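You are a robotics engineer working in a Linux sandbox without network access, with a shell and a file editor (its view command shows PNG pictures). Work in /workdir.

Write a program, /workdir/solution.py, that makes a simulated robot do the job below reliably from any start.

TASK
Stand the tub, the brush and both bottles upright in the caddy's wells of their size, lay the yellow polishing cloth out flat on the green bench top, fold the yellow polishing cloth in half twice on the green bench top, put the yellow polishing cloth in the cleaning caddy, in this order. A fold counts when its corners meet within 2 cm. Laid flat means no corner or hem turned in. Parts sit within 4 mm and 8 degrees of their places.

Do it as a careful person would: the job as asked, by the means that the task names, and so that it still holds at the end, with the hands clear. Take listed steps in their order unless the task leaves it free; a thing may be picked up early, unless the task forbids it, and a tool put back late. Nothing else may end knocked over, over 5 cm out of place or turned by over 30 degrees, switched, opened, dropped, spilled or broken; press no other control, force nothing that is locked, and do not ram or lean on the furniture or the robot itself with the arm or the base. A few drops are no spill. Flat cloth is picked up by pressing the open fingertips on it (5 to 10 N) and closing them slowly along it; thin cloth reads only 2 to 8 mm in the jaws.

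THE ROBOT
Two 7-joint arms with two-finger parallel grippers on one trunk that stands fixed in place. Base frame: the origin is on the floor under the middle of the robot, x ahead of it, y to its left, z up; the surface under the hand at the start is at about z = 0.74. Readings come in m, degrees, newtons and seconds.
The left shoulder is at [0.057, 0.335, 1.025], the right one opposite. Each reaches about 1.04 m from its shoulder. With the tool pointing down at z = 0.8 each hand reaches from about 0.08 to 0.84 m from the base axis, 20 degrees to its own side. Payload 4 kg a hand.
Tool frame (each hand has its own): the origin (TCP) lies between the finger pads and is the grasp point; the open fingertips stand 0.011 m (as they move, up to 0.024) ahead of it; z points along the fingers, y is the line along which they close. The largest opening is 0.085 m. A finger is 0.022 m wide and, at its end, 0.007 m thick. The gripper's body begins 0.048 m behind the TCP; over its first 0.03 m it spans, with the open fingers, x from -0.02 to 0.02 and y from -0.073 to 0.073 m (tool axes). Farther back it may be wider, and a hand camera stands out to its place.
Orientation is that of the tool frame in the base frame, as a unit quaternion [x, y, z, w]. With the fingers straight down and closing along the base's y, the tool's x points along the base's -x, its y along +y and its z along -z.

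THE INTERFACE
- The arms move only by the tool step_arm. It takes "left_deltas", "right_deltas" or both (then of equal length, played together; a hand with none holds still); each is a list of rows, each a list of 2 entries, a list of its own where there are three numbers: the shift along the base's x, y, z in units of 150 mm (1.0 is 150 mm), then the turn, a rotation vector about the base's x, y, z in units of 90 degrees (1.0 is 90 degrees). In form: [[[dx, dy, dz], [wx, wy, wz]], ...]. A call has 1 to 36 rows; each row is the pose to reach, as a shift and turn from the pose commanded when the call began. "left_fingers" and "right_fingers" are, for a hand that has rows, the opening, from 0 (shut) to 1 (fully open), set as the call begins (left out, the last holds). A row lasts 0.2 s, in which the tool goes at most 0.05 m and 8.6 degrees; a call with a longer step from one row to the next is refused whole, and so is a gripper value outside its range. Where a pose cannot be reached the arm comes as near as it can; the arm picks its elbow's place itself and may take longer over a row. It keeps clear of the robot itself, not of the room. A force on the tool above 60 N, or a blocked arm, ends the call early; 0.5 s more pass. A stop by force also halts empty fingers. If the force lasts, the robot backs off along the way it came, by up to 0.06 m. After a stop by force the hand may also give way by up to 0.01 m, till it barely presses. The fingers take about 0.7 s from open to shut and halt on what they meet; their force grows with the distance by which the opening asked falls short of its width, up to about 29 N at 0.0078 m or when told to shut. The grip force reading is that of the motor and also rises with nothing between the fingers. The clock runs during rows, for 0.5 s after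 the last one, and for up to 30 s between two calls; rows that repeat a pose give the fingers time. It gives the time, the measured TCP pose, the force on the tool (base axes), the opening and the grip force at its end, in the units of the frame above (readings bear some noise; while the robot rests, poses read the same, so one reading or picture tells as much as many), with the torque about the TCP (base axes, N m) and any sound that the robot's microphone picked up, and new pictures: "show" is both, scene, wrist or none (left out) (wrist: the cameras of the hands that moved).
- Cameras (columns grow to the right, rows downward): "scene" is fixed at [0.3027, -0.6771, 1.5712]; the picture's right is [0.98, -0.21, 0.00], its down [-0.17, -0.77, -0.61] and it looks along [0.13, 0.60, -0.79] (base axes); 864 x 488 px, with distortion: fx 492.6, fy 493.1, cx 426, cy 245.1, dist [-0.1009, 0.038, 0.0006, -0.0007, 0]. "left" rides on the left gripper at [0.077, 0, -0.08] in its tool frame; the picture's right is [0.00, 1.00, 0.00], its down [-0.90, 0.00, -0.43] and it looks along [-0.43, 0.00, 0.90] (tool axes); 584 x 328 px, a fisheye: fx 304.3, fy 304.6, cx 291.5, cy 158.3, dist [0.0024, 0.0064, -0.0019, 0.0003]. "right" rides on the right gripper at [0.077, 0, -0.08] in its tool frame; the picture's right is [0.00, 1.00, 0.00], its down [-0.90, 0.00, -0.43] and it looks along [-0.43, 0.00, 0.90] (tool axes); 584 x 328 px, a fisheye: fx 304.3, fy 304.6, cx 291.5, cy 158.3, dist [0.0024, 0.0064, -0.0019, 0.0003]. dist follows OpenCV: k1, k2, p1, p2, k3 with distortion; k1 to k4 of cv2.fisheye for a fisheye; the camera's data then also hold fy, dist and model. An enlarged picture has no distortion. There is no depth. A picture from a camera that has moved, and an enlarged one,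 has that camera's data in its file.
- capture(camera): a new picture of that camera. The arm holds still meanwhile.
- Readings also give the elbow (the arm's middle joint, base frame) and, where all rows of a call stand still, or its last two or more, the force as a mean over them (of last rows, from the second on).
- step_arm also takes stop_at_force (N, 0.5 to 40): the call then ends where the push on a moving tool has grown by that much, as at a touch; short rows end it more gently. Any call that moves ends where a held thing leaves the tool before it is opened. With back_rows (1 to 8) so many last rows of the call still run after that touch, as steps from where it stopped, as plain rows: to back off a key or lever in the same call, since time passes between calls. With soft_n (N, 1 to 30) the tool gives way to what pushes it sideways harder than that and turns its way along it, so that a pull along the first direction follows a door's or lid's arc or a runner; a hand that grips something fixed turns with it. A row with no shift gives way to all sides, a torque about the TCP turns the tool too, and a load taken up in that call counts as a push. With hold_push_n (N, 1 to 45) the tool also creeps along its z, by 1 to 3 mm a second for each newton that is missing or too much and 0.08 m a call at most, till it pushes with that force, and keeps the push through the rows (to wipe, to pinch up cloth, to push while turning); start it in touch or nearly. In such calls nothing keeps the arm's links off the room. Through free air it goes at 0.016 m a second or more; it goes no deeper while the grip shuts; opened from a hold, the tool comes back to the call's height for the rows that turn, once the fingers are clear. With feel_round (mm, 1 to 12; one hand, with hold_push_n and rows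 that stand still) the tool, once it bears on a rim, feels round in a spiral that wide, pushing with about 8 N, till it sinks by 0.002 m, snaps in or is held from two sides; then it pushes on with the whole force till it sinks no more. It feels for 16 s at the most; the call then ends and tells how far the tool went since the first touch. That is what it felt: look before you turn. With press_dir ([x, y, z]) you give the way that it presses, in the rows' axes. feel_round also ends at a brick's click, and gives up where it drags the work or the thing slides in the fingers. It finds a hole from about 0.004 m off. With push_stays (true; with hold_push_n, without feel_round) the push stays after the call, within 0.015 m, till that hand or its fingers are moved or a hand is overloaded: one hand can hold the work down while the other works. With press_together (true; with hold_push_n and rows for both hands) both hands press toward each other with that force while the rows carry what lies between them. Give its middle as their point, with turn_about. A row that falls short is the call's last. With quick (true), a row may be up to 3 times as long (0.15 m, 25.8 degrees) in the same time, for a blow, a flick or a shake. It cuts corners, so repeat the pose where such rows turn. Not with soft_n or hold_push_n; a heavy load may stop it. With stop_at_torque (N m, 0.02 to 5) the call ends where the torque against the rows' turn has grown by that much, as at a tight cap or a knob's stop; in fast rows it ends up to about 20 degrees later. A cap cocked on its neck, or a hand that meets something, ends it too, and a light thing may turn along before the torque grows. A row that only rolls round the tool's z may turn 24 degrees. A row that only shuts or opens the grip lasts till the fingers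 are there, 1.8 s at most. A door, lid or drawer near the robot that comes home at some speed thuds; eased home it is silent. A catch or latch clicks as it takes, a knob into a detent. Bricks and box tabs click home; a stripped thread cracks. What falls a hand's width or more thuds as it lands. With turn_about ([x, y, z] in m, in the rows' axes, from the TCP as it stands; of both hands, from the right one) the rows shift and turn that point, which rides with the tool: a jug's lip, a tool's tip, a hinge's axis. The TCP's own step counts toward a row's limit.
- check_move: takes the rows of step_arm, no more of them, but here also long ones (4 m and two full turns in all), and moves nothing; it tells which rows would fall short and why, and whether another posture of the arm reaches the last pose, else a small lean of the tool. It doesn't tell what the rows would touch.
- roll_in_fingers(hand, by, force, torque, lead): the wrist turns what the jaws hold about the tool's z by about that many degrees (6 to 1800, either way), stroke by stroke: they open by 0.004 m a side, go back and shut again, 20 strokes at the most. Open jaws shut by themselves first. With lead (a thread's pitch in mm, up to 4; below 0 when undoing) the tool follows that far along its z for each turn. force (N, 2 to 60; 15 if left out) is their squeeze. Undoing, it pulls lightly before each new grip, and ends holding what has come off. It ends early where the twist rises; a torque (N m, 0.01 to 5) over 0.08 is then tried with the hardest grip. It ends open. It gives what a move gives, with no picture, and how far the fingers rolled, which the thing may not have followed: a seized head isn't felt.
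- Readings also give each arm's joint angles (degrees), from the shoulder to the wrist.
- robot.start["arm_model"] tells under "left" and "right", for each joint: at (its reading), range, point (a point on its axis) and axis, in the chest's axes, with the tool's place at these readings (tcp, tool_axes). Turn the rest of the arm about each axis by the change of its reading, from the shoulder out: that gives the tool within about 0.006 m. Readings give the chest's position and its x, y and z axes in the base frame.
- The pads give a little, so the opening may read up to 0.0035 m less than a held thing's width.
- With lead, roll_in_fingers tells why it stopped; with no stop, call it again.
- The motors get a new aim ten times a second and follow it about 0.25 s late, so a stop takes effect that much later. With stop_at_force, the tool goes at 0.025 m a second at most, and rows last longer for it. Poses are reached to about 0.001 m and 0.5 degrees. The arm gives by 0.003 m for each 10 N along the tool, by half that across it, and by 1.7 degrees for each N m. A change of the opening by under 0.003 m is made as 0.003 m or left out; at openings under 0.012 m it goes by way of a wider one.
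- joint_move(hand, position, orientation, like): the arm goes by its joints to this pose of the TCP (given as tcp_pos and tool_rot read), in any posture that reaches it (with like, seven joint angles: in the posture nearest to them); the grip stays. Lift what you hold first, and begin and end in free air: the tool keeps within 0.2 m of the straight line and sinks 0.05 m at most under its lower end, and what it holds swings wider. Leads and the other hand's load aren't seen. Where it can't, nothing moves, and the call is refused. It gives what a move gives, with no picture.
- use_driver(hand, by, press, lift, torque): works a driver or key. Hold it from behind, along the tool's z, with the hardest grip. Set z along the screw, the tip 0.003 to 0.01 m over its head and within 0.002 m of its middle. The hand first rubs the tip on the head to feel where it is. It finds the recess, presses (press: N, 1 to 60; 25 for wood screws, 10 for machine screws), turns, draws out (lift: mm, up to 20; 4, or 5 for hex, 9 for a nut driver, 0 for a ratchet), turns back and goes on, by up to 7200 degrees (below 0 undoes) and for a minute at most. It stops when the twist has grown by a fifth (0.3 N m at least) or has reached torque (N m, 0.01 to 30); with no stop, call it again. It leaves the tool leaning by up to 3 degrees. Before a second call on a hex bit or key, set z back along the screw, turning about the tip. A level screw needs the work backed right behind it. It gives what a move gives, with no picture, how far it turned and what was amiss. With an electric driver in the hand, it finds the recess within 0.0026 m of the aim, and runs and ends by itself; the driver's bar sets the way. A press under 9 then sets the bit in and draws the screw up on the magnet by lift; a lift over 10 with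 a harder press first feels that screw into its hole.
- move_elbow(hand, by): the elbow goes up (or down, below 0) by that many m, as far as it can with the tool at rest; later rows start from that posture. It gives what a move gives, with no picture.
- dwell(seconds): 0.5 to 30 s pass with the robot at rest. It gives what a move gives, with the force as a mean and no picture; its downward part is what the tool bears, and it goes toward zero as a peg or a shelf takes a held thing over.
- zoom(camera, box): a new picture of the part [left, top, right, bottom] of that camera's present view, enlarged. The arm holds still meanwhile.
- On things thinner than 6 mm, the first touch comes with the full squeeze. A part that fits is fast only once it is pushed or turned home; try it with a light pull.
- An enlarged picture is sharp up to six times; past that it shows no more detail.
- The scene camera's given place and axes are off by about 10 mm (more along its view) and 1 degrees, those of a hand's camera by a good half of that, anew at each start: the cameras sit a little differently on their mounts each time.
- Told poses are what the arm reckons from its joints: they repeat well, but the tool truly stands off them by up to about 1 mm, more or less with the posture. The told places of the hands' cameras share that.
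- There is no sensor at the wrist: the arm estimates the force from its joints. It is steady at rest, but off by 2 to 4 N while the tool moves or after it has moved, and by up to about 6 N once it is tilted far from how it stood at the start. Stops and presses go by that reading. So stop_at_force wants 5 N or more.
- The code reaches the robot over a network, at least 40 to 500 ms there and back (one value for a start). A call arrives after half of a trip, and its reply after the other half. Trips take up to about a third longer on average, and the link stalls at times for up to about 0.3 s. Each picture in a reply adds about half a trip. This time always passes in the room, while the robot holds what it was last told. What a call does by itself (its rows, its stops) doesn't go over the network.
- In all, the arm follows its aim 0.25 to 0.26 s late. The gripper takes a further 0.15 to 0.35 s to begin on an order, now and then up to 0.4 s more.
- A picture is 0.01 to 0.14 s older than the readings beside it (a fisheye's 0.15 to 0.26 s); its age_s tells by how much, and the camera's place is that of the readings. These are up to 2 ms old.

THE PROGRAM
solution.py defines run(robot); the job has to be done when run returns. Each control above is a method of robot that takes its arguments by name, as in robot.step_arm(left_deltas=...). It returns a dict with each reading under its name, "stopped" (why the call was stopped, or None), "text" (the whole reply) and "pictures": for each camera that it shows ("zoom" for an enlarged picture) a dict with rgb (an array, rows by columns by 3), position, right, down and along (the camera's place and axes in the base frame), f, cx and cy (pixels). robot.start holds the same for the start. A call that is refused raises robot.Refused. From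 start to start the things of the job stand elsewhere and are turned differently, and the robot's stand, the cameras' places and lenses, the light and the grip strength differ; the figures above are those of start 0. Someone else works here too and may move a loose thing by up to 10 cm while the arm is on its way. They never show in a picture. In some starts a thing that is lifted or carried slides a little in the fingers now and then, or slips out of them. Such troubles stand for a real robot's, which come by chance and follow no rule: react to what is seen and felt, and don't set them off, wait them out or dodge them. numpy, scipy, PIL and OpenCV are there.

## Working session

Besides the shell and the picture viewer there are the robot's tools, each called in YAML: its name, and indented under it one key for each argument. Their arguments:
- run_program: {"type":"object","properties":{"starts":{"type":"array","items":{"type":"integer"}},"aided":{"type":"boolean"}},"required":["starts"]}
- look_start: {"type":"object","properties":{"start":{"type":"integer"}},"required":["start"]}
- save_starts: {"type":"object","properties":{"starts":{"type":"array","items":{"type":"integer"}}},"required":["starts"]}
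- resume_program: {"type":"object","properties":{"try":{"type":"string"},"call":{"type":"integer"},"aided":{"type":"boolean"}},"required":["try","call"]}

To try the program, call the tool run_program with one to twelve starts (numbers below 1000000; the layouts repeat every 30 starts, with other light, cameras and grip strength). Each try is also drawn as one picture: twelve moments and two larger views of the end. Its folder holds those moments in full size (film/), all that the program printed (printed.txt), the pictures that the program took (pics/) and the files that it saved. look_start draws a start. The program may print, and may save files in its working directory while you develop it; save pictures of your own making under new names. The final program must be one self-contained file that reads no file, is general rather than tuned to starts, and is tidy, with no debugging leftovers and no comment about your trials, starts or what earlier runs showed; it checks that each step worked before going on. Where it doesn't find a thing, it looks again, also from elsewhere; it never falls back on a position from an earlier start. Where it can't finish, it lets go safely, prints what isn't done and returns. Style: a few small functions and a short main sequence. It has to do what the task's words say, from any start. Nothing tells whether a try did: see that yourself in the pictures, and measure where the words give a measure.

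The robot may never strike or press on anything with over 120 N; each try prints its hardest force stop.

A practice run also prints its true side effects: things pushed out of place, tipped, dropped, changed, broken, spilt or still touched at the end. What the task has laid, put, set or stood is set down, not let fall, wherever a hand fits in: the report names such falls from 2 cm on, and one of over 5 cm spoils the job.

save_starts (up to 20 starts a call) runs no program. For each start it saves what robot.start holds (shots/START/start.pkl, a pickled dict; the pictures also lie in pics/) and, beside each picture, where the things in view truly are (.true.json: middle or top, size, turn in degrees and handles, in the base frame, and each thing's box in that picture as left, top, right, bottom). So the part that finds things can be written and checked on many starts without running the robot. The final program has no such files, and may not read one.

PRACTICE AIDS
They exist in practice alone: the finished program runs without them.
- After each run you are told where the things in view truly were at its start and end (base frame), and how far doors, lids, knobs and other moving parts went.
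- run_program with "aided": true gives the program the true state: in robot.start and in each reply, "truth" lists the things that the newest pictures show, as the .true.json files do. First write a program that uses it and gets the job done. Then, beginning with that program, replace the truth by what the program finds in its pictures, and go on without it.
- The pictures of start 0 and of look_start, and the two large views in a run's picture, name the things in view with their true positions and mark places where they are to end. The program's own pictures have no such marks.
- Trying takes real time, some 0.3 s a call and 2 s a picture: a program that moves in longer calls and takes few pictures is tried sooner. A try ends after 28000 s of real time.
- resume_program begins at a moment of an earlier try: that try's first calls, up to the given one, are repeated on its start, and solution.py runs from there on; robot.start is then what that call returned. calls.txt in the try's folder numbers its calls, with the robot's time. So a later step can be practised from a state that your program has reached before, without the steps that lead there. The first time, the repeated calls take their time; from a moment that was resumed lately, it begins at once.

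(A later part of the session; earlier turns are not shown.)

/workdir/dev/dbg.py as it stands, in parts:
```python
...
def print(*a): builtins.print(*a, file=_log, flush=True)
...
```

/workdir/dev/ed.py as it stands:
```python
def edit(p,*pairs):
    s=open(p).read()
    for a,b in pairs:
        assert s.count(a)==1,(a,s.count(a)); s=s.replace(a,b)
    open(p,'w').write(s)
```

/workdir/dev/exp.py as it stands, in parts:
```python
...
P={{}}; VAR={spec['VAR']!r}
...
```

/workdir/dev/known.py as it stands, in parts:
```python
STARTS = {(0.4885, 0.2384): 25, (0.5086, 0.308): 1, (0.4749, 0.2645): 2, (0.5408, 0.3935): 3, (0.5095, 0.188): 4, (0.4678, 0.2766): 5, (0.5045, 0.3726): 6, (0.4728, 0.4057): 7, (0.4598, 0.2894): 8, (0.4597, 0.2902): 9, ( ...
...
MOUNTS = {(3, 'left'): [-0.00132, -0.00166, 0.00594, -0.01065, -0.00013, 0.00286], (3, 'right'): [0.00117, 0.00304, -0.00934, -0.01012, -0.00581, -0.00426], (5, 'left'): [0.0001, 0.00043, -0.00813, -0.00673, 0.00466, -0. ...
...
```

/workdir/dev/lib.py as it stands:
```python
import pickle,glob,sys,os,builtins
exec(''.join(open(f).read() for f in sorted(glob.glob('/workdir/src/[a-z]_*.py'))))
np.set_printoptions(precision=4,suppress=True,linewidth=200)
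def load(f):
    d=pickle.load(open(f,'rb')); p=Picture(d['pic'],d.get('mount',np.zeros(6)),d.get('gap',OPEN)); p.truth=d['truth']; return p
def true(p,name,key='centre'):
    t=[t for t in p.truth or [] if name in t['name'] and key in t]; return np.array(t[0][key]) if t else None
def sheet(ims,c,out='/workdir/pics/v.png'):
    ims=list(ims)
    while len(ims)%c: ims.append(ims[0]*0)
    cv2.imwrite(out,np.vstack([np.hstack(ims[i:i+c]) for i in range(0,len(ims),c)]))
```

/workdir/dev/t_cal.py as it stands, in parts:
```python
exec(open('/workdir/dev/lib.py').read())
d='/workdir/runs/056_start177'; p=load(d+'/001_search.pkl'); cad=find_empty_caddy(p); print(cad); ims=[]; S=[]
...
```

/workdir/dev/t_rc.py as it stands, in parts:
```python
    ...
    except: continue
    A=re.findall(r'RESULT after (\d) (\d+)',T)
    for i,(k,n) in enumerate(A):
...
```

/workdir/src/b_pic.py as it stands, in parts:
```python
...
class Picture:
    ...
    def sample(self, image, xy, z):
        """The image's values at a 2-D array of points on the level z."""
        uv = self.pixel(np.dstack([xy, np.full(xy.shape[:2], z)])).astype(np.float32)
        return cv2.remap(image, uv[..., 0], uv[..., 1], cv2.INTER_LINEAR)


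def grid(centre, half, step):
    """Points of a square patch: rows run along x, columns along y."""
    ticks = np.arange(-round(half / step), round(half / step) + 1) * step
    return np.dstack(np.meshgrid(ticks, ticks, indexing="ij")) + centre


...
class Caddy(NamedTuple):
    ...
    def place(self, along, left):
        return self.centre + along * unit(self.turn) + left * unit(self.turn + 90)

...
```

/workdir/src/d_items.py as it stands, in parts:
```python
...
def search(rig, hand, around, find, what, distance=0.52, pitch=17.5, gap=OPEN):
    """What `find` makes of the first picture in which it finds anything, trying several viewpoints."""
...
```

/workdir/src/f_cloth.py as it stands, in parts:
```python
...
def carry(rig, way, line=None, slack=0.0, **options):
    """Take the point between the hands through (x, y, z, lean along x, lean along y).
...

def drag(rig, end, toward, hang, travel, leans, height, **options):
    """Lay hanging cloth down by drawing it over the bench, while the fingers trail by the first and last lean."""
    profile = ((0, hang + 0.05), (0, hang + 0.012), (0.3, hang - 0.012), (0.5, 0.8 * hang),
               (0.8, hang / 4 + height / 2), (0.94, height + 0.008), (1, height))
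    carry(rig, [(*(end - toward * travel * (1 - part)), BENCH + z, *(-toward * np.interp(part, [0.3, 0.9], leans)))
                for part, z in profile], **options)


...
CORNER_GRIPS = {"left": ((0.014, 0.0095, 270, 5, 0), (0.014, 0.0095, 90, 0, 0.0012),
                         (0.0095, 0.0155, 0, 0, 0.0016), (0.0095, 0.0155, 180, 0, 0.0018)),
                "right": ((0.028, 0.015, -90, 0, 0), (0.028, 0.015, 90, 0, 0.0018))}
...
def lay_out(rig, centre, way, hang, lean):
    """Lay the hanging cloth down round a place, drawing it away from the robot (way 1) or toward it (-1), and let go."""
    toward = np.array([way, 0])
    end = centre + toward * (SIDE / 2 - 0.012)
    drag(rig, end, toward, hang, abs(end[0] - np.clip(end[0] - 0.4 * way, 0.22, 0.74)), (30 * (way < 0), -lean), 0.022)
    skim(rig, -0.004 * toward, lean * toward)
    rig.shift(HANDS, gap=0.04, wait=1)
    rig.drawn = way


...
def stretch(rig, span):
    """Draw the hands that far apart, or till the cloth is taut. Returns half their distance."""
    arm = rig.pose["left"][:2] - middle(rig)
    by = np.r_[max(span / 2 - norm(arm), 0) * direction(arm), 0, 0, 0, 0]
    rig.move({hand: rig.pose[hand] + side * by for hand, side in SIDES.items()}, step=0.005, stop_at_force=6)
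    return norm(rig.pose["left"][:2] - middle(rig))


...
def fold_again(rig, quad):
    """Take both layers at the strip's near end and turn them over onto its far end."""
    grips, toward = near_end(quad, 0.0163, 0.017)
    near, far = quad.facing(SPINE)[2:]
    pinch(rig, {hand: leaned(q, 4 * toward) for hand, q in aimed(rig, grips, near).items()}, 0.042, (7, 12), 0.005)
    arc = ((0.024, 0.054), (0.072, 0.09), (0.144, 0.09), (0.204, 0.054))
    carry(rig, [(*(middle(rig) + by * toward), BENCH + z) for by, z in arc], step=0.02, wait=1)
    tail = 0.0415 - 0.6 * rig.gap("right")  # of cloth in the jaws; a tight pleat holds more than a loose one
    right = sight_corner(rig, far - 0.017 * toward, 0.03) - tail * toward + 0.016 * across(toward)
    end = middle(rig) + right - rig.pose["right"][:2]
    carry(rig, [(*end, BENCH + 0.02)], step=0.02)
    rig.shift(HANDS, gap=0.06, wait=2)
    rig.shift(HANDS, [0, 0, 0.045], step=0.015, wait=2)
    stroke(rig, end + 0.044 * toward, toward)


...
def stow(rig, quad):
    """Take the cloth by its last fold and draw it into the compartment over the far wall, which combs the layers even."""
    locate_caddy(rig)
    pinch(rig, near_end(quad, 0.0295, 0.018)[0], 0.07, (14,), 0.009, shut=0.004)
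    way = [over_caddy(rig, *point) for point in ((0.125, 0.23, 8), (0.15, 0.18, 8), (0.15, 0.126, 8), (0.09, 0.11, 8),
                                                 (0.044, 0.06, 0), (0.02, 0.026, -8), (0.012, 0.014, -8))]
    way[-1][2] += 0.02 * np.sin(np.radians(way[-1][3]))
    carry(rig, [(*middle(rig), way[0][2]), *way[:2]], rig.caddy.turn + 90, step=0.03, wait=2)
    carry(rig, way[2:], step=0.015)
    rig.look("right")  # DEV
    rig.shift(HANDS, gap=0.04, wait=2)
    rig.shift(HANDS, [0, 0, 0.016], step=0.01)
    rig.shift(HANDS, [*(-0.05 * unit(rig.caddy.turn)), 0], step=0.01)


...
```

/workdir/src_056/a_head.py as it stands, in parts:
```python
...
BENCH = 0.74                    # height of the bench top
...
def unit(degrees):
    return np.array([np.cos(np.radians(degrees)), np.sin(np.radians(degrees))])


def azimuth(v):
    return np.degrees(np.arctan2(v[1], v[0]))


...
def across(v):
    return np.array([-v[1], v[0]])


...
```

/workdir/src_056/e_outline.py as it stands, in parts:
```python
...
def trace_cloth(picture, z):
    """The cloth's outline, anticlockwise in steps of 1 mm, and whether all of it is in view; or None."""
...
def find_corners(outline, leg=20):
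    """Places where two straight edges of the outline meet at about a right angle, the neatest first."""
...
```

View /workdir/pics/v.png

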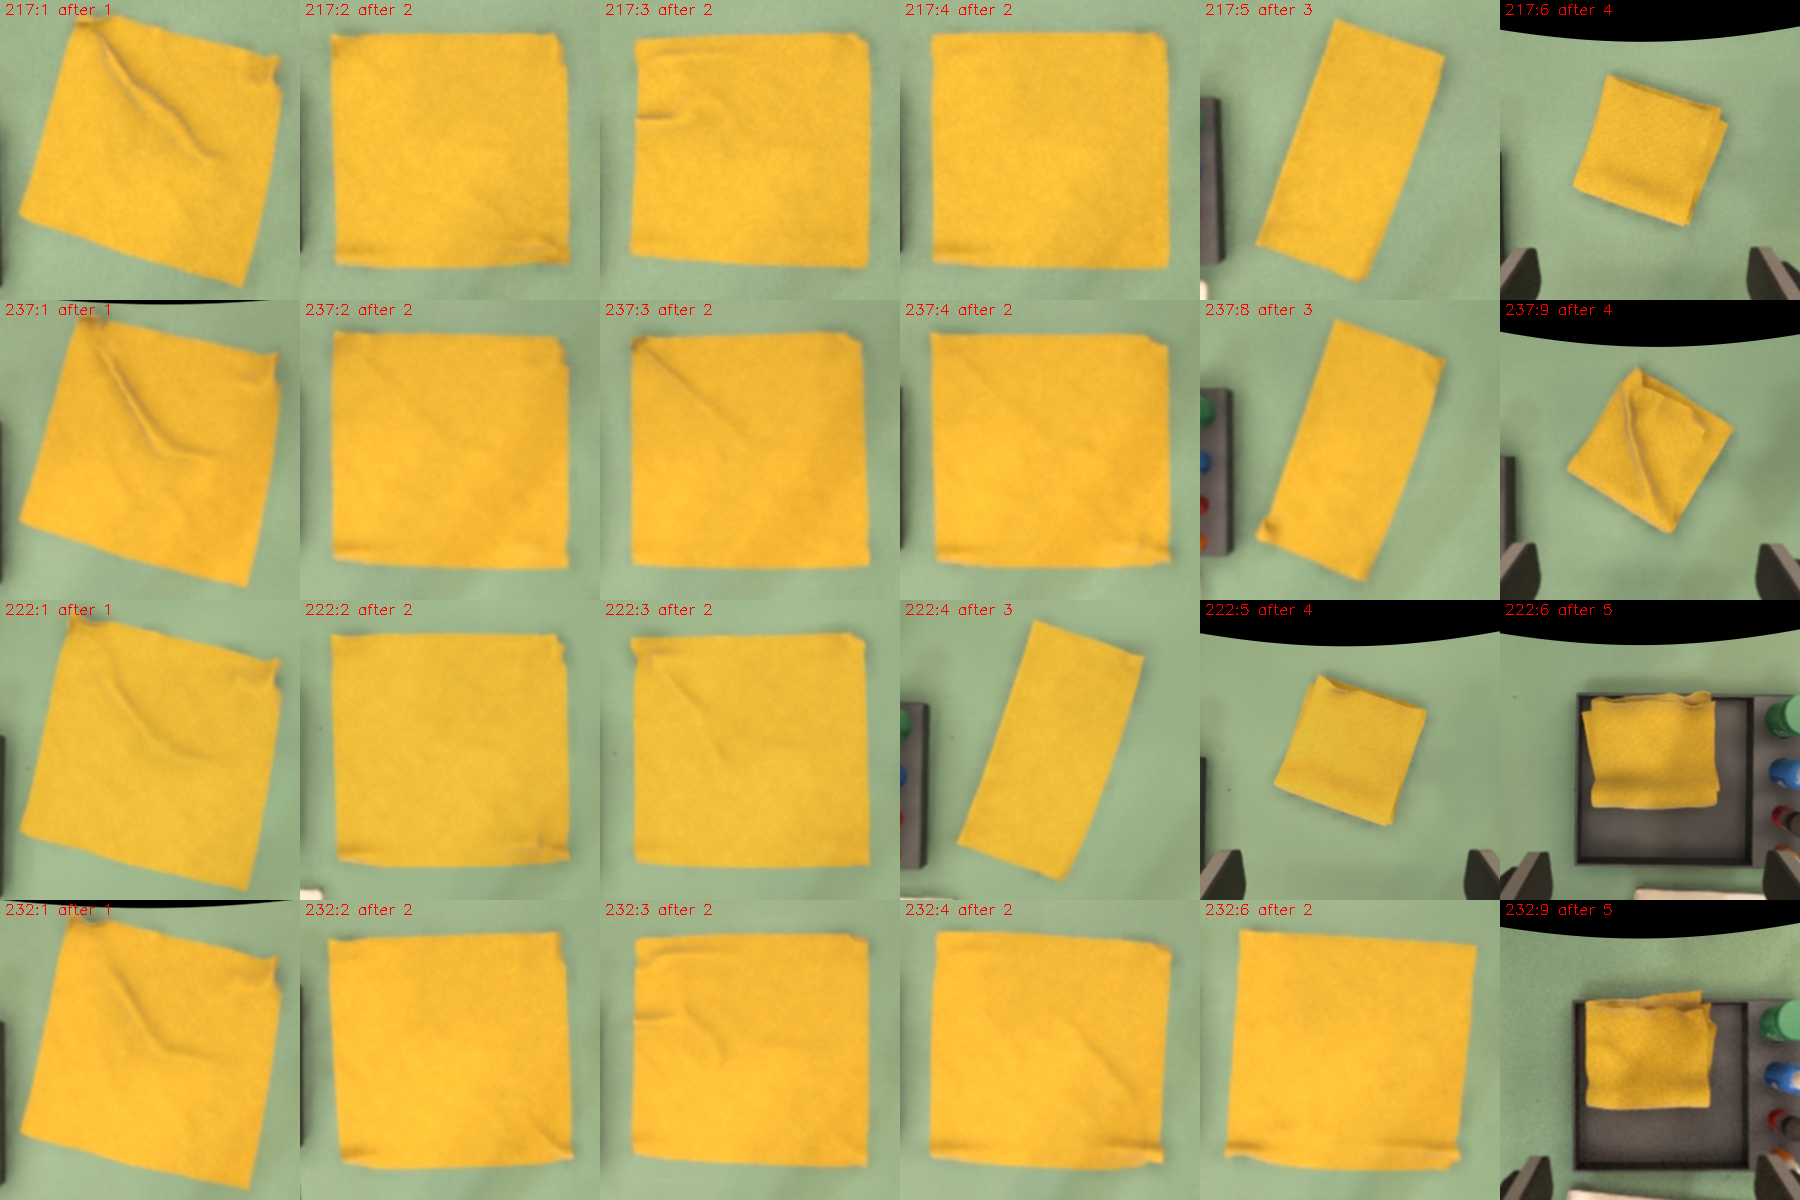

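```bash
cd /workdir && cat > dev/t_p1.py <<'E'
import re,glob,sys,numpy as np
for r in sys.argv[1:]:
  for d in sorted(glob.glob(f'/workdir/runs/{r}_start*'),key=lambda d:int(d.split('start')[1])):
    T=open(d+'/log.txt').read(); i=T.find("['pinch', 'shake_out']")
    if i<0: continue
    j=T.find('RESULT after',i)
    L=re.findall(r"\['(?:pinch)', 'shake_out'\] s \| l \[(.*?)\] F(\[.*?\]) g(\S+) q\S+ \| r \[(.*?)\] F(\[.*?\]) g(\S+) q",T[i-30:j])
    A=re.findall(r'RESULT after (\d) \d+ (\[.*?\]) (\[.*?\])(.*)',T)
    aim=re.search(r'aim (\[\[.*?\])',T)
    print(f"{d.split('/')[-1].replace('start',''):8s}",'R',L[1][3],L[-1][5],aim and aim[1],'|',' | '.join(a[0]+' '+a[1]+a[2] for a in A[1:3]), len([a for a in A if a[0]=='2']), A[2][3][:70] if len(A)>2 else '')
E
python3 dev/t_p1.py 052 055 056 057; grep -n "shake_out" runs/057_start217/log.txt | head -24 | cut -c1-220
```

```text
052_150  R  0.4987 -0.4323  0.7671 2.8/4 [[2, 0] | 1 [282 283 315 308][ 8  4 11 12] | 2 [311 308 308 310][4 5 5 4] 1  
052_151  R  0.3974 -0.3828  0.7669 2.8/9 [[0, 2] | 1 [288 307 317 305][19  7  6 10] | 2 [312 311 311 311][6 6 7 3] 1  
052_152  R  0.4505 -0.3831  0.7665 2.7/6 [[0, 0] | 1 [276 297 315 313][10  8  9 12] | 2 [314 310 310 311][6 5 5 4] 1  
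052_153  R  0.498  -0.3345  0.7672 2.4/10 [[0, 3] | 1 [271 303 324 311][11 11  8 10] | 2 [310 309 314 309][ 5 10  3  4] 1  
052_154  R  0.4012 -0.4349  0.7667 2.4/22 [[0, 5] | 1 [297 299 313 313][ 8  4  7 11] | 2 [316 302 309 308][3 9 3 7] 1  
052_155  R  0.4994 -0.3332  0.7669 2.3/8 [[0, 2] | 1 [280 283 318 314][ 5  4 11 14] | 2 [313 309 310 312][8 5 6 4] 1  
052_156  R  0.4995 -0.3323  0.7669 2.8/6 [[-1, 6] | 1 [280 304 311 297][13  8  5 11] | 2 [313 312 305 302][4 8 9 4] 1  
052_157  R  0.3993 -0.3347  0.7666 2.4/21 [[1, 7] | 1 [272 298 286 308][ 7  7  9 10] | 2 [313 311 301 303][6 7 8 4] 1  
052_158  R  0.5487 -0.3351  0.7658 2.4/29 [[0, 4] | 1 [282 307 318 302][13  7  6 12] | 2 [310 311 315 309][5 7 5 4] 1  
052_159  R  0.4518 -0.3318  0.7675 1.9/40 [[-1, 7] | 1 [285 302 317 306][ 6  5 11 19] | 2 [312 312 313 311][3 5 6 3] 1  
052_160  R  0.3989 -0.2833  0.767  2.7/3 [[2, 9] | 1 [278 284 317 309][17  5  9 12] | 2 [315 315 305 303][7 7 6 4] 1  
052_161  R  0.4998 -0.2828  0.7666 2.4/27 [[-1, 9] | 1 [283 306 311 304][14  7  8 10] | 2 [315 314 300 296][8 9 7 4] 2  
055_3    R  0.4967 -0.333   0.7671 2.4/26 [[0, -3] | 1 [280 286 317 307][11  5  9 14] | 2 [312 311 310 309][6 6 6 4] 1  TRUE open 0.98 top 0.751 edges [309, 313, 307, 308] diag [442, 432] z
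055_4    R  0.399  -0.4322  0.7668 2.8/8 [[1, 0] | 1 [307 311 309 310][ 5  3  5 10] | 2 [314 310 309 312][5 6 7 3] 1  TRUE open 0.99 top 0.751 edges [309, 313, 306, 310] diag [439, 435] z
055_5    R  0.4993 -0.3323  0.7666 2.9/5 [[0, 0] | 1 [261 299 313 306][18 12  7 12] | 2 [313 311 309 310][3 6 4 3] 1  TRUE open 0.98 top 0.751 edges [311, 313, 307, 313] diag [446, 433] z
055_6    R  0.4967 -0.3311  0.7666 1.9/20 [[-4, 0] | 1 [275 287 311 289][ 7  7 10 12] | 2 [312 308 309 308][4 8 7 4] 1  TRUE open 0.97 top 0.752 edges [307, 314, 305, 309] diag [443, 429] z
055_8    R  0.5484 -0.3334  0.767  2.4/10 [[1, -3] | 1 [ 55 186 223 162][18 28 13 19] | 1 [301 312 310 297][ 7  4  6 11] 1  TRUE open 0.96 top 0.758 edges [309, 313, 307, 283] diag [441, 416] z
055_10   R  0.3998 -0.2811  0.7674 2.0/23 [[0, -2] | 1 [276 278 316 307][14  7 10 12] | 2 [312 312 311 309][3 6 5 4] 1  TRUE open 0.99 top 0.751 edges [309, 313, 306, 313] diag [443, 434] z
055_11   R  0.5027 -0.2848  0.7674 1.9/9 [[7, -4] | 1 [152 221 218  62][21 32 18 20] | 1 [288 306 318 310][ 3  5  9 13] 2  TRUE open 0.94 top 0.761 edges [308, 313, 303, 286] diag [438, 418] z
055_14   R  0.3996 -0.4327  0.7666 2.4/20 [[0, -3] | 1 [313 305 309 307][7 8 5 7] | 2 [315 311 306 313][5 4 5 4] 1  TRUE open 1.0 top 0.754 edges [309, 307, 309, 311] diag [439, 434] z 
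055_17   R  0.499  -0.2815  0.7664 2.8/4 [[0, -2] | 1 [220 258 286 296][20 41  9 17] | 2 [236 248 285 304][18 26 14 10] 9  TRUE open 0.73 top 0.778 edges [304, 302, 215, 259] diag [378, 380] z
055_18   R  0.4487 -0.3316  0.7661 1.9/43 [[2, 2] | 1 [271 283 313 307][12  9  9 15] | 2 [314 311 311 312][3 5 6 6] 1  TRUE open 0.99 top 0.751 edges [307, 313, 308, 310] diag [444, 431] z
055_23   R  0.4505 -0.2332  0.7675 2.4/17 [[1, -3] | 1 [226 249 222 315][21 19 12 15] | 2 [310 306 308 314][2 6 9 9] 2  TRUE open 0.97 top 0.754 edges [311, 305, 309, 299] diag [440, 425] z
055_24   R  0.4997 -0.4335  0.7669 2.8/5 [[2, 0] | 1 [296 307 313 311][ 5  5  7 12] | 2 [314 309 310 314][2 5 7 5] 1  TRUE open 0.99 top 0.755 edges [310, 313, 308, 309] diag [439, 437] z
056_167  R  0.4991 -0.2826  0.7667 2.7/7 [[0, -2] | 1 [283 292 317 309][10  5 10 13] | 2 [314 311 311 311][5 6 3 5] 1  TRUE open 0.99 top 0.755 edges [312, 313, 306, 307] diag [440, 434] z
056_168  R  0.4482 -0.3312  0.7677 2.5/12 [[1, -2] | 1 [288 259 314 285][10  4 11 27] | 2 [313 310 309 310][2 6 7 4] 1  TRUE open 0.98 top 0.752 edges [309, 312, 308, 311] diag [443, 433] z
056_173  R  0.4473 -0.232   0.7664 2.5/13 [[0, -2] | 1 [292 294 313 317][17  5  8  9] | 2 [315 312 311 313][1 7 5 6] 1  TRUE open 0.99 top 0.752 edges [310, 312, 307, 309] diag [443, 432] z
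056_174  R  0.5003 -0.4332  0.7674 3.0/5 [[0, -2] | 1 [302 309 313 309][ 3  4  7 13] | 2 [316 312 311 311][2 6 6 5] 10  TRUE open 0.99 top 0.751 edges [309, 313, 308, 311] diag [441, 436] z
056_175  R  0.4468 -0.432   0.7662 2.3/9 [[0, -1] | 1 [287 286 316 310][ 6  4 10 12] | 2 [313 310 311 312][4 6 6 4] 3  TRUE open 0.98 top 0.755 edges [310, 313, 305, 307] diag [440, 433] z
056_176  R  0.4981 -0.3819  0.7664 2.4/25 [[0, 0] | 1 [284 287 318 311][ 6  4 11 13] | 2 [314 310 312 313][4 6 5 4] 1  TRUE open 0.99 top 0.752 edges [312, 312, 307, 307] diag [441, 434] z
056_178  R  0.4984 -0.3308  0.7673 1.9/38 [[0, -1] | 1 [289 291 316 311][ 8  5  9 10] | 2 [315 312 311 312][2 5 3 3] 1  TRUE open 0.99 top 0.753 edges [312, 312, 307, 311] diag [444, 434] z
056_179  R  0.4991 -0.2829  0.7673 2.1/38 [[1, -2] | 1 [294 294 313 307][ 5  4  9 16] | 2 [314 311 309 310][2 6 2 5] 1  TRUE open 0.98 top 0.751 edges [312, 311, 308, 309] diag [443, 433] z
056_183  R  0.5001 -0.3323  0.767  2.9/5 [[3, -1] | 1 [304 305 309 308][ 2  4  8 12] | 2 [313 309 309 312][3 6 7 5] 1  TRUE open 0.98 top 0.751 edges [310, 312, 306, 312] diag [444, 432] z
056_186  R  0.4973 -0.334   0.767  2.9/6 [[1, -5] | 1 [293 302 313 311][ 7  4  8 13] | 2 [313 309 311 312][2 5 5 4] 1  TRUE open 0.99 top 0.751 edges [311, 313, 308, 310] diag [444, 434] z
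056_190  R  0.399  -0.2827  0.7667 2.9/5 [[0, -1] | 1 [284 294 313 320][15  4  8  7] | 2 [314 311 310 311][5 6 7 5] 1  TRUE open 1.0 top 0.752 edges [308, 312, 305, 310] diag [440, 432] z 
057_217  R  0.3972 -0.3326  0.7671 2.3/13 [[0, -1] | 1 [289 290 317 308][10  3  9 16] | 2 [313 311 307 305][ 3  8  2 13] 3  
057_219  R  0.4492 -0.3307  0.7671 2.9/9 [[0, -3] | 1 [294 301 314 307][ 6  4  9 14] | 2 [313 311 312 313][1 6 6 3] 1  
057_222  R  0.399  -0.3313  0.7662 2.6/5 [[0, -1] | 1 [297 302 313 309][ 6  3  8 13] | 2 [312 309 308 306][ 2 11  7 12] 2  
057_223  R  0.4494 -0.3339  0.7669 2.9/3 [[1, -1] | 1 [297 302 312 308][11  4  8 17] | 2 [312 311 311 311][4 8 9 6] 1  
057_224  R  0.3991 -0.433   0.7672 2.9/7 [[0, -1] | 1 [290 301 315 306][ 7  3 11 13] | 2 [312 310 310 312][2 6 5 4] 1  
057_225  R  0.4491 -0.3829  0.7668 2.9/5 [[0, -1] | 1 [303 311 312 306][ 3  4  8 13] | 2 [316 313 304 303][4 7 8 5] 1  
057_226  R  0.4002 -0.3322  0.7667 2.7/4 [[1, -1] | 1 [294 303 315 305][ 6  3  8 14] | 2 [313 309 307 307][3 9 5 4] 1  
057_229  R  0.4988 -0.3839  0.7665 2.5/15 [[0, 0] | 1 [273 314 282 300][ 3  8 28  8] | 2 [314 311 311 312][3 5 6 4] 1  
057_230  R  0.45   -0.3315  0.7678 2.4/31 [[2, -4] | 1 [288 295 313 312][11  6  8 14] | 2 [312 310 309 311][2 6 5 7] 1  
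057_231  R  0.5005 -0.3815  0.767  2.8/5 [[0, -1] | 1 [288 284 315 312][ 7  4 10 13] | 2 [315 310 309 312][2 6 4 6] 1  
057_232  R  0.4001 -0.3316  0.7668 2.4/12 [[0, -1] | 1 [297 304 313 308][ 7  3  7 13] | 2 [315 306 309 308][ 3 12  8  5] 4  
057_237  R  0.3987 -0.3822  0.7671 2.9/5 [[1, -2] | 1 [285 290 318 312][ 6  4 10 13] | 2 [313 305 311 311][ 4  7  5 14] 5  
128:#104 295s t=224.9 ['aimed', 'shake_out'] s | l [ 0.319  -0.2408  0.8289] F[-1.6,0.5,0.7] g42.1/0 q[48,56,-37,67,33,62,-2] | r [ 0.3985 -0.3311  0.8284] F[0.7,0.3,-1.6] g42.3/0 q[0,25,0,124,0,31,-41]
131:#106 300s t=226.5 ['pinch', 'shake_out'] s | l [ 0.3061 -0.2559  0.7706] F[-1.6,1.4,0.7] g42.1/0 q[51,62,-36,67,36,57,-5] | r [ 0.3987 -0.3501  0.77  ] F[-0.3,0.5,-1.8] g39.1/0 q[-4,34,0,127,0,19,-37]
132:#107 305s t=228.0 ['pinch', 'shake_out'] s | l [ 0.3201 -0.2409  0.7675] F[-1.6,0.5,2.2] g41.6/0 q[48,61,-35,70,37,54,-5] | r [ 0.3972 -0.3326  0.7671] F[1.3,-0.8,-1.9] g39.1/0 q[0,34,1,127,-1,18,-40]
133:#108 312s t=230.1 ['pinch', 'shake_out'] s | l [ 0.321  -0.2416  0.7642] F[-1.8,1.5,6.7] g39.1/0 q[49,61,-35,70,37,54,-5] | r [ 0.398  -0.3325  0.764 ] F[-0.9,-1.5,8.1] g39.6/2 q[0,34,1,127,-1,18,-39]
134:#109 336s t=235.7 ['pinch', 'shake_out'] s | l [ 0.3215 -0.2426  0.7659] F[-1.5,-0.4,6.7] g2.1/38 q[48,61,-35,70,37,54,-5] | r [ 0.3986 -0.3329  0.7655] F[-0.1,-0.4,8.3] g2.3/14 q[0,34,0,127,-1,18,-39]
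135:#110 340s t=236.6 ['pinch', 'shake_out'] s | l [ 0.3197 -0.2408  0.7719] F[0.5,0.4,-0.4] g2.1/38 q[48,61,-35,70,36,55,-4] | r [ 0.3979 -0.333   0.774 ] F[-0.4,0.0,-2.6] g2.3/13 q[0,33,1,127,-1,20,-39]
137:#111 356s t=239.5 ['carry', 'shake_out'] s | l [ 0.4491 -0.1385  1.124 ] F[0.0,-0.7,0.2] g2.1/38 q[39,44,-40,33,29,102,23] | r [ 0.5284 -0.2294  1.1239] F[1.8,-1.0,-1.8] g2.3/14 q[12,23,0,63,0,94,-53]
138:#112 367s t=242.2 ['stretch', 'shake_out'] s | l [ 0.4189 -0.1034  1.1244] F[1.0,-0.9,1.4] g2.1/38 q[33,36,-42,50,25,95,19] | r [ 0.5589 -0.2646  1.1235] F[-0.2,0.3,-0.5] g2.3/14 q[8,27,1,57,0,96,-48]
139:#113 383s t=246.5 ['shake_out', 'stow_cloth'] s | l [ 0.4883 -0.084   1.1232] F[-0.9,0.2,-0.8] g2.1/38 q[30,46,-54,34,40,106,122] | r [ 0.4905 -0.2851  1.1246] F[1.7,-0.4,-1.0] g2.3/14 q[1,17,-7,72,2,91,-8]
140:#114 390s t=248.2 ['stretch', 'shake_out'] s | l [ 0.4881 -0.0638  1.1246] F[-0.8,-0.4,1.9] g2.1/37 q[26,44,-57,39,40,104,120] | r [ 0.4901 -0.3048  1.1239] F[0.7,0.3,-1.5] g2.3/14 q[-1,16,-6,73,2,91,-5]
143:#117 419s t=256.3 ['lay_out', 'shake_out'] s | l [ 0.629  -0.0847  0.7707] F[-1.5,0.9,-1.0] g40.0/0 q[26,76,-46,34,46,79,130] | r [ 0.6293 -0.325   0.7701] F[-0.2,0.4,-0.3] g40.5/0 q[-1,52,-3,79,2,49,-2]
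144:#118 424s t=258.0 ['skim', 'shake_out'] s | l [ 0.6697 -0.0855  0.7684] F[0.5,0.2,1.0] g40.0/0 q[26,76,-46,35,52,74,127] | r [ 0.6737 -0.3246  0.7685] F[0.1,1.0,-3.2] g40.5/0 q[-1,57,-2,67,2,56,-2]
264:#216 1107s t=523.4 ['aimed', 'shake_out'] s | l [ 0.5616 -0.113   0.8285] F[-1.8,0.8,-0.7] g42.8/0 q[42,64,-2,39,6,80,-131] | r [ 0.6234 -0.2417  0.8286] F[0.1,-2.0,-0.8] g42.1/0 q[-4,50,-26,76,23,59,-90]
267:#218 1115s t=525.5 ['pinch', 'shake_out'] s | l [ 0.5824 -0.0995  0.7712] F[-1.5,0.0,1.3] g40.0/0 q[41,69,-1,38,5,76,-130] | r [ 0.6241 -0.2569  0.7703] F[1.0,0.7,-2.0] g37.5/0 q[-5,54,-23,78,24,52,-89]
268:#219 1120s t=527.0 ['pinch', 'shake_out'] s | l [ 0.5685 -0.1119  0.7676] F[-0.2,0.2,0.4] g40.0/0 q[42,69,-1,39,5,75,-131] | r [ 0.6299 -0.2404  0.7673] F[1.4,0.1,-0.4] g37.5/0 q[-4,56,-24,76,25,53,-91]
269:#220 1127s t=528.5 ['pinch', 'shake_out'] s | l [ 0.569  -0.1123  0.7645] F[-1.3,-0.5,6.7] g40.0/1 q[42,69,-1,39,5,75,-131] | r [ 0.6317 -0.2395  0.7649] F[0.5,1.4,6.5] g38.0/1 q[-4,56,-24,77,25,52,-91]
270:#221 1137s t=530.8 ['pinch', 'shake_out'] s | l [ 0.5696 -0.1133  0.766 ] F[-1.7,0.3,6.6] g2.1/38 q[42,69,-1,39,5,74,-132] | r [ 0.6335 -0.2398  0.7673] F[2.8,1.2,7.0] g3.7/38 q[-3,56,-24,76,25,53,-91]
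271:#222 1141s t=531.7 ['pinch', 'shake_out'] s | l [ 0.5689 -0.1115  0.7712] F[-0.8,-0.6,0.7] g2.1/38 q[42,69,-1,39,5,75,-131] | r [ 0.6305 -0.2403  0.7735] F[1.4,0.7,-1.0] g3.7/38 q[-3,55,-24,76,25,54,-90]
273:#223 1156s t=535.1 ['carry', 'shake_out'] s | l [ 0.4582 -0.1186  1.1234] F[-2.1,0.3,-0.2] g2.1/37 q[48,40,-2,35,2,100,-136] | r [ 0.521  -0.2505  1.123 ] F[0.2,1.9,-1.1] g3.7/38 q[-9,25,-31,64,12,94,-84]
274:#224 1167s t=537.9 ['stretch', 'shake_out'] s | l [ 0.4442 -0.0884  1.1236] F[-1.0,-2.1,-0.8] g2.1/37 q[46,33,-2,47,1,95,-135] | r [ 0.5349 -0.2801  1.1237] F[-1.2,-0.2,-0.9] g3.7/38 q[-11,26,-30,62,13,95,-80]
275:#225 1181s t=541.8 ['shake_out', 'stow_cloth'] s | l [ 0.4877 -0.0843  1.1243] F[0.1,0.1,1.5] g2.1/37 q[42,40,-8,35,5,101,-96] | r [ 0.4895 -0.2849  1.1247] F[1.4,1.8,-1.9] g3.7/38 q[-24,22,-46,72,15,93,-19]
276:#226 1188s t=543.5 ['stretch', 'shake_out'] s | l [ 0.4879 -0.0644  1.1256] F[-0.5,-3.6,-1.3] g2.1/38 q[39,37,-11,40,7,98,-96] | r [ 0.4893 -0.3046  1.1247] F[-1.3,2.7,0.7] g3.7/38 q[-27,22,-47,72,16,93,-17]
279:#229 1227s t=551.5 ['lay_out', 'shake_out'] s | l [ 0.6284 -0.0843  0.7694] F[0.7,0.5,1.3] g40.0/0 q[34,70,-8,36,7,73,-88] | r [ 0.6292 -0.3255  0.7701] F[0.0,-1.2,-1.3] g40.5/0 q[-17,57,-33,78,33,55,-23]
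280:#230 1234s t=553.4 ['skim', 'shake_out'] s | l [ 0.6715 -0.0826  0.7694] F[-1.2,-0.4,0.6] g40.0/0 q[32,72,-7,34,8,68,-86] | r [ 0.6739 -0.3251  0.7691] F[0.9,-1.2,-1.6] g40.5/0 q[-14,62,-32,66,32,61,-20]
```

```bash
cd /workdir && cat > dev/t_k.py <<'E'
# close-ups of the far-right corner after pass 1 and 2
exec(open('/workdir/dev/lib.py').read()); import re
ims=[[],[],[]]; W=150; half=.045
for spec in sys.argv[1].split(','):
    d=f'/workdir/runs/{spec.replace("_","_start")}'; A=re.findall(r'RESULT after (\d) (\d+)',open(d+'/log.txt').read())
    for i in (0,1,2):
        n=int(A[i][1])+(i==0)
        p=load(glob.glob(f'{d}/{n:03d}_*.pkl')[0]); o=trace_cloth(p,.743)[0]; c=o[np.argmax(o@([1,-1] if i else [0,-1]))]+([-.015,.015] if i else [0,.02]); st=2*half/W
        g=grid(c,half,st)[::-1,::-1][:W,:W]; im=p.sample(p.rgb,g,.743); im=np.uint8(np.clip((im-im.mean((0,1)))*1.8+im.mean((0,1)),0,255))[:,:,::-1].copy()
        cv2.putText(im,spec,(4,14),0,.45,(0,0,255),1); ims[i].append(im)
sheet(ims[0]+ims[1]+ims[2],len(ims[0]))
E
python3 dev/t_k.py 057_217,057_222,057_232,057_237,057_226,057_224,056_190,057_219,057_223,057_225,057_230,057_231
```

```text
(no output)
```

View /workdir/pics/v.png

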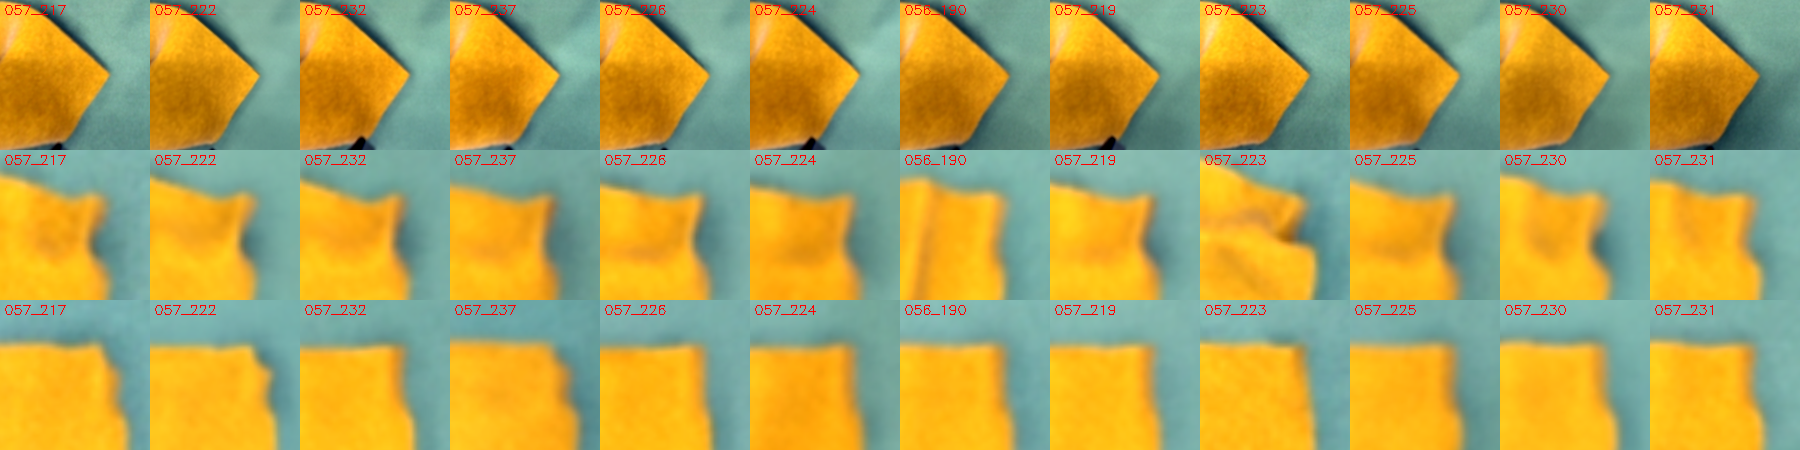

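```bash
cd /workdir && cat > dev/t_h.py <<'E'
exec(open('/workdir/dev/lib.py').read()); import re
d='/workdir/runs/057_start217'; A=re.findall(r'RESULT after (\d) (\d+)',open(d+'/log.txt').read()); ims=[]
for n in (int(A[0][1]),int(A[0][1])+1):
    p=load(glob.glob(f'{d}/{n:03d}_*.pkl')[0]); o=trace_cloth(p,.743)[0]; k=min(find_corners(o),key=lambda c:c.place[1]); c=k.place+[0,.05]; half=.08; W=560; st=2*half/W
    g=grid(c,half,st)[::-1,::-1][:W,:W]; im=np.uint8(np.clip(p.sample(p.rgb,g,.743),0,255))[:,:,::-1].copy(); px=lambda xy:(int((c[1]+half-xy[1])/st),int((c[0]+half-xy[0])/st))
    h=azimuth(k.inward)-45
    for al,col in((.028,(0,0,255)),(.045,(255,0,0))):
        for s in(-1,1):
            cv2.polylines(im,[np.int32([px(k.place+(al+s*a)*unit(h)+(.015+b)*unit(h+90)) for a,b in((.02,-.011),(.027,-.011),(.027,.011),(.02,.011))])],True,col,1)
    ims.append(im)
sheet(ims,2)
E
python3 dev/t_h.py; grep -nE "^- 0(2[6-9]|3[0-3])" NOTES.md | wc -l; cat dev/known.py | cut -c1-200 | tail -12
```

```text
8
STARTS = {(0.4885, 0.2384): 25, (0.5086, 0.308): 1, (0.4749, 0.2645): 2, (0.5408, 0.3935): 3, (0.5095, 0.188): 4, (0.4678, 0.2766): 5, (0.5045, 0.3726): 6, (0.4728, 0.4057): 7, (0.4598, 0.2894): 8, (0
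def which(robot): return min(STARTS.items(), key=lambda kv: np.linalg.norm(np.subtract(kv[0], robot.start['left_tcp_pos'][:2])))[1]

MOUNTS = {(3, 'left'): [-0.00132, -0.00166, 0.00594, -0.01065, -0.00013, 0.00286], (3, 'right'): [0.00117, 0.00304, -0.00934, -0.01012, -0.00581, -0.00426], (5, 'left'): [0.0001, 0.00043, -0.00813, -0
MOUNTS.update({(1, 'left'): [0.00187, 0.00278, 0.00356, -0.00836, 0.00725, 0.00245], (1, 'right'): [0.00045, 0.00143, -0.0032, -0.00066, -0.0019, -0.00341], (10, 'left'): [0.00112, 0.00051, 0.00998, -
def quick_start(robot):
    rig = Rig(robot); st = which(robot)
    for hand in HANDS: rig.mount[hand] = np.array(MOUNTS.get((st, hand), np.zeros(6))); rig.swing(hand, PARK[hand])
    c = [t for t in robot.start['truth'] if t['name'] == 'cleaning caddy' and 'centre' in t]
    rig.caddy = Caddy(np.array(c[0]['centre'][:2]) if c else np.array([.5, .15]), 0.)
    return rig, st
def corners_now(rig): return np.array([t for t in rig.robot.truth if 'own_corners' in t][0]['own_corners'])
```

View /workdir/pics/v.png

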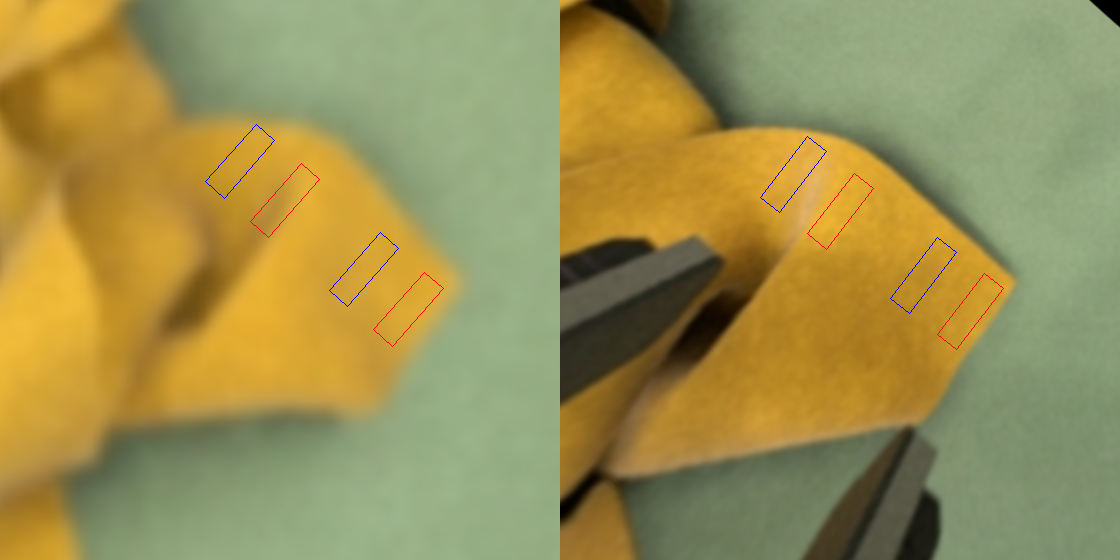

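```bash
cd /workdir && python3 - <<'E'
exec(open('dev/ed.py').read())
edit('src/f_cloth.py',
("def drag(rig, end, toward, hang, travel, leans, height, **options):\n    \"\"\"Lay hanging cloth down by drawing it over the bench, while the fingers trail by the first and last lean.\"\"\"",
 "def drag(rig, end, toward, hang, travel, leans, height, sidle=0.0, **options):\n    \"\"\"Lay hanging cloth down by drawing it over the bench, while the fingers trail by the first and last lean.\n\n    With `sidle` it touches down so far to the right of its line, which draws the creased right corner open.\n    \"\"\""),
("    carry(rig, [(*(end - toward * travel * (1 - part)), BENCH + z,","    carry(rig, [(*(end - toward * travel * (1 - part) - [0, sidle * max(1 - 2 * part, 0)]), BENCH + z,"),
("(30 * (way < 0), -lean), 0.022)","(30 * (way < 0), -lean), 0.022, 0.08 * (way < 0))"),
("shut=0.004)","shut=0.005)"),("+ 0.016 * across(toward)\n","+ 0.017 * across(toward)\n"))
E
cat > dev/x58.py <<'E'
SUB=[("range(18)","range(7)"),
("    for along, inside, skew, pitch, cost in CORNER_GRIPS[hand]:\n","    for along, inside, skew, pitch, cost in CORNER_GRIPS[hand]:\n        if hand == 'right': along = P['al']\n"),
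("    stretch(rig, 0.24)\n","    stretch(rig, 0.268 - P['al'])\n"),
]
VAR={s:dict(al=.028) for s in (7,12,22,1,16,20)}
VAR.update({s:dict(al=.045) for s in (4,10,14,9,13,15)})
E
python3 dev/exp.py dev/x58.py; python3 - <<'E'
import numpy as np
s=open('/workdir/dev/known.py').read().split('def quick_start')[0]; exec(s); print(sorted({k[0] for k in MOUNTS}), sorted(STARTS.values()))
E
```

```text
[7, 12, 22, 1, 16, 20, 4, 10, 14, 9, 13, 15]
[1, 2, 3, 4, 5, 6, 7, 8, 9, 10, 11, 12, 13, 14, 15, 16, 17, 18, 19, 20, 21, 22, 23, 24] [1, 2, 3, 4, 5, 6, 7, 8, 9, 10, 11, 12, 13, 14, 15, 16, 17, 18, 19, 20, 21, 22, 23, 24, 25, 26, 27, 28, 29]
```

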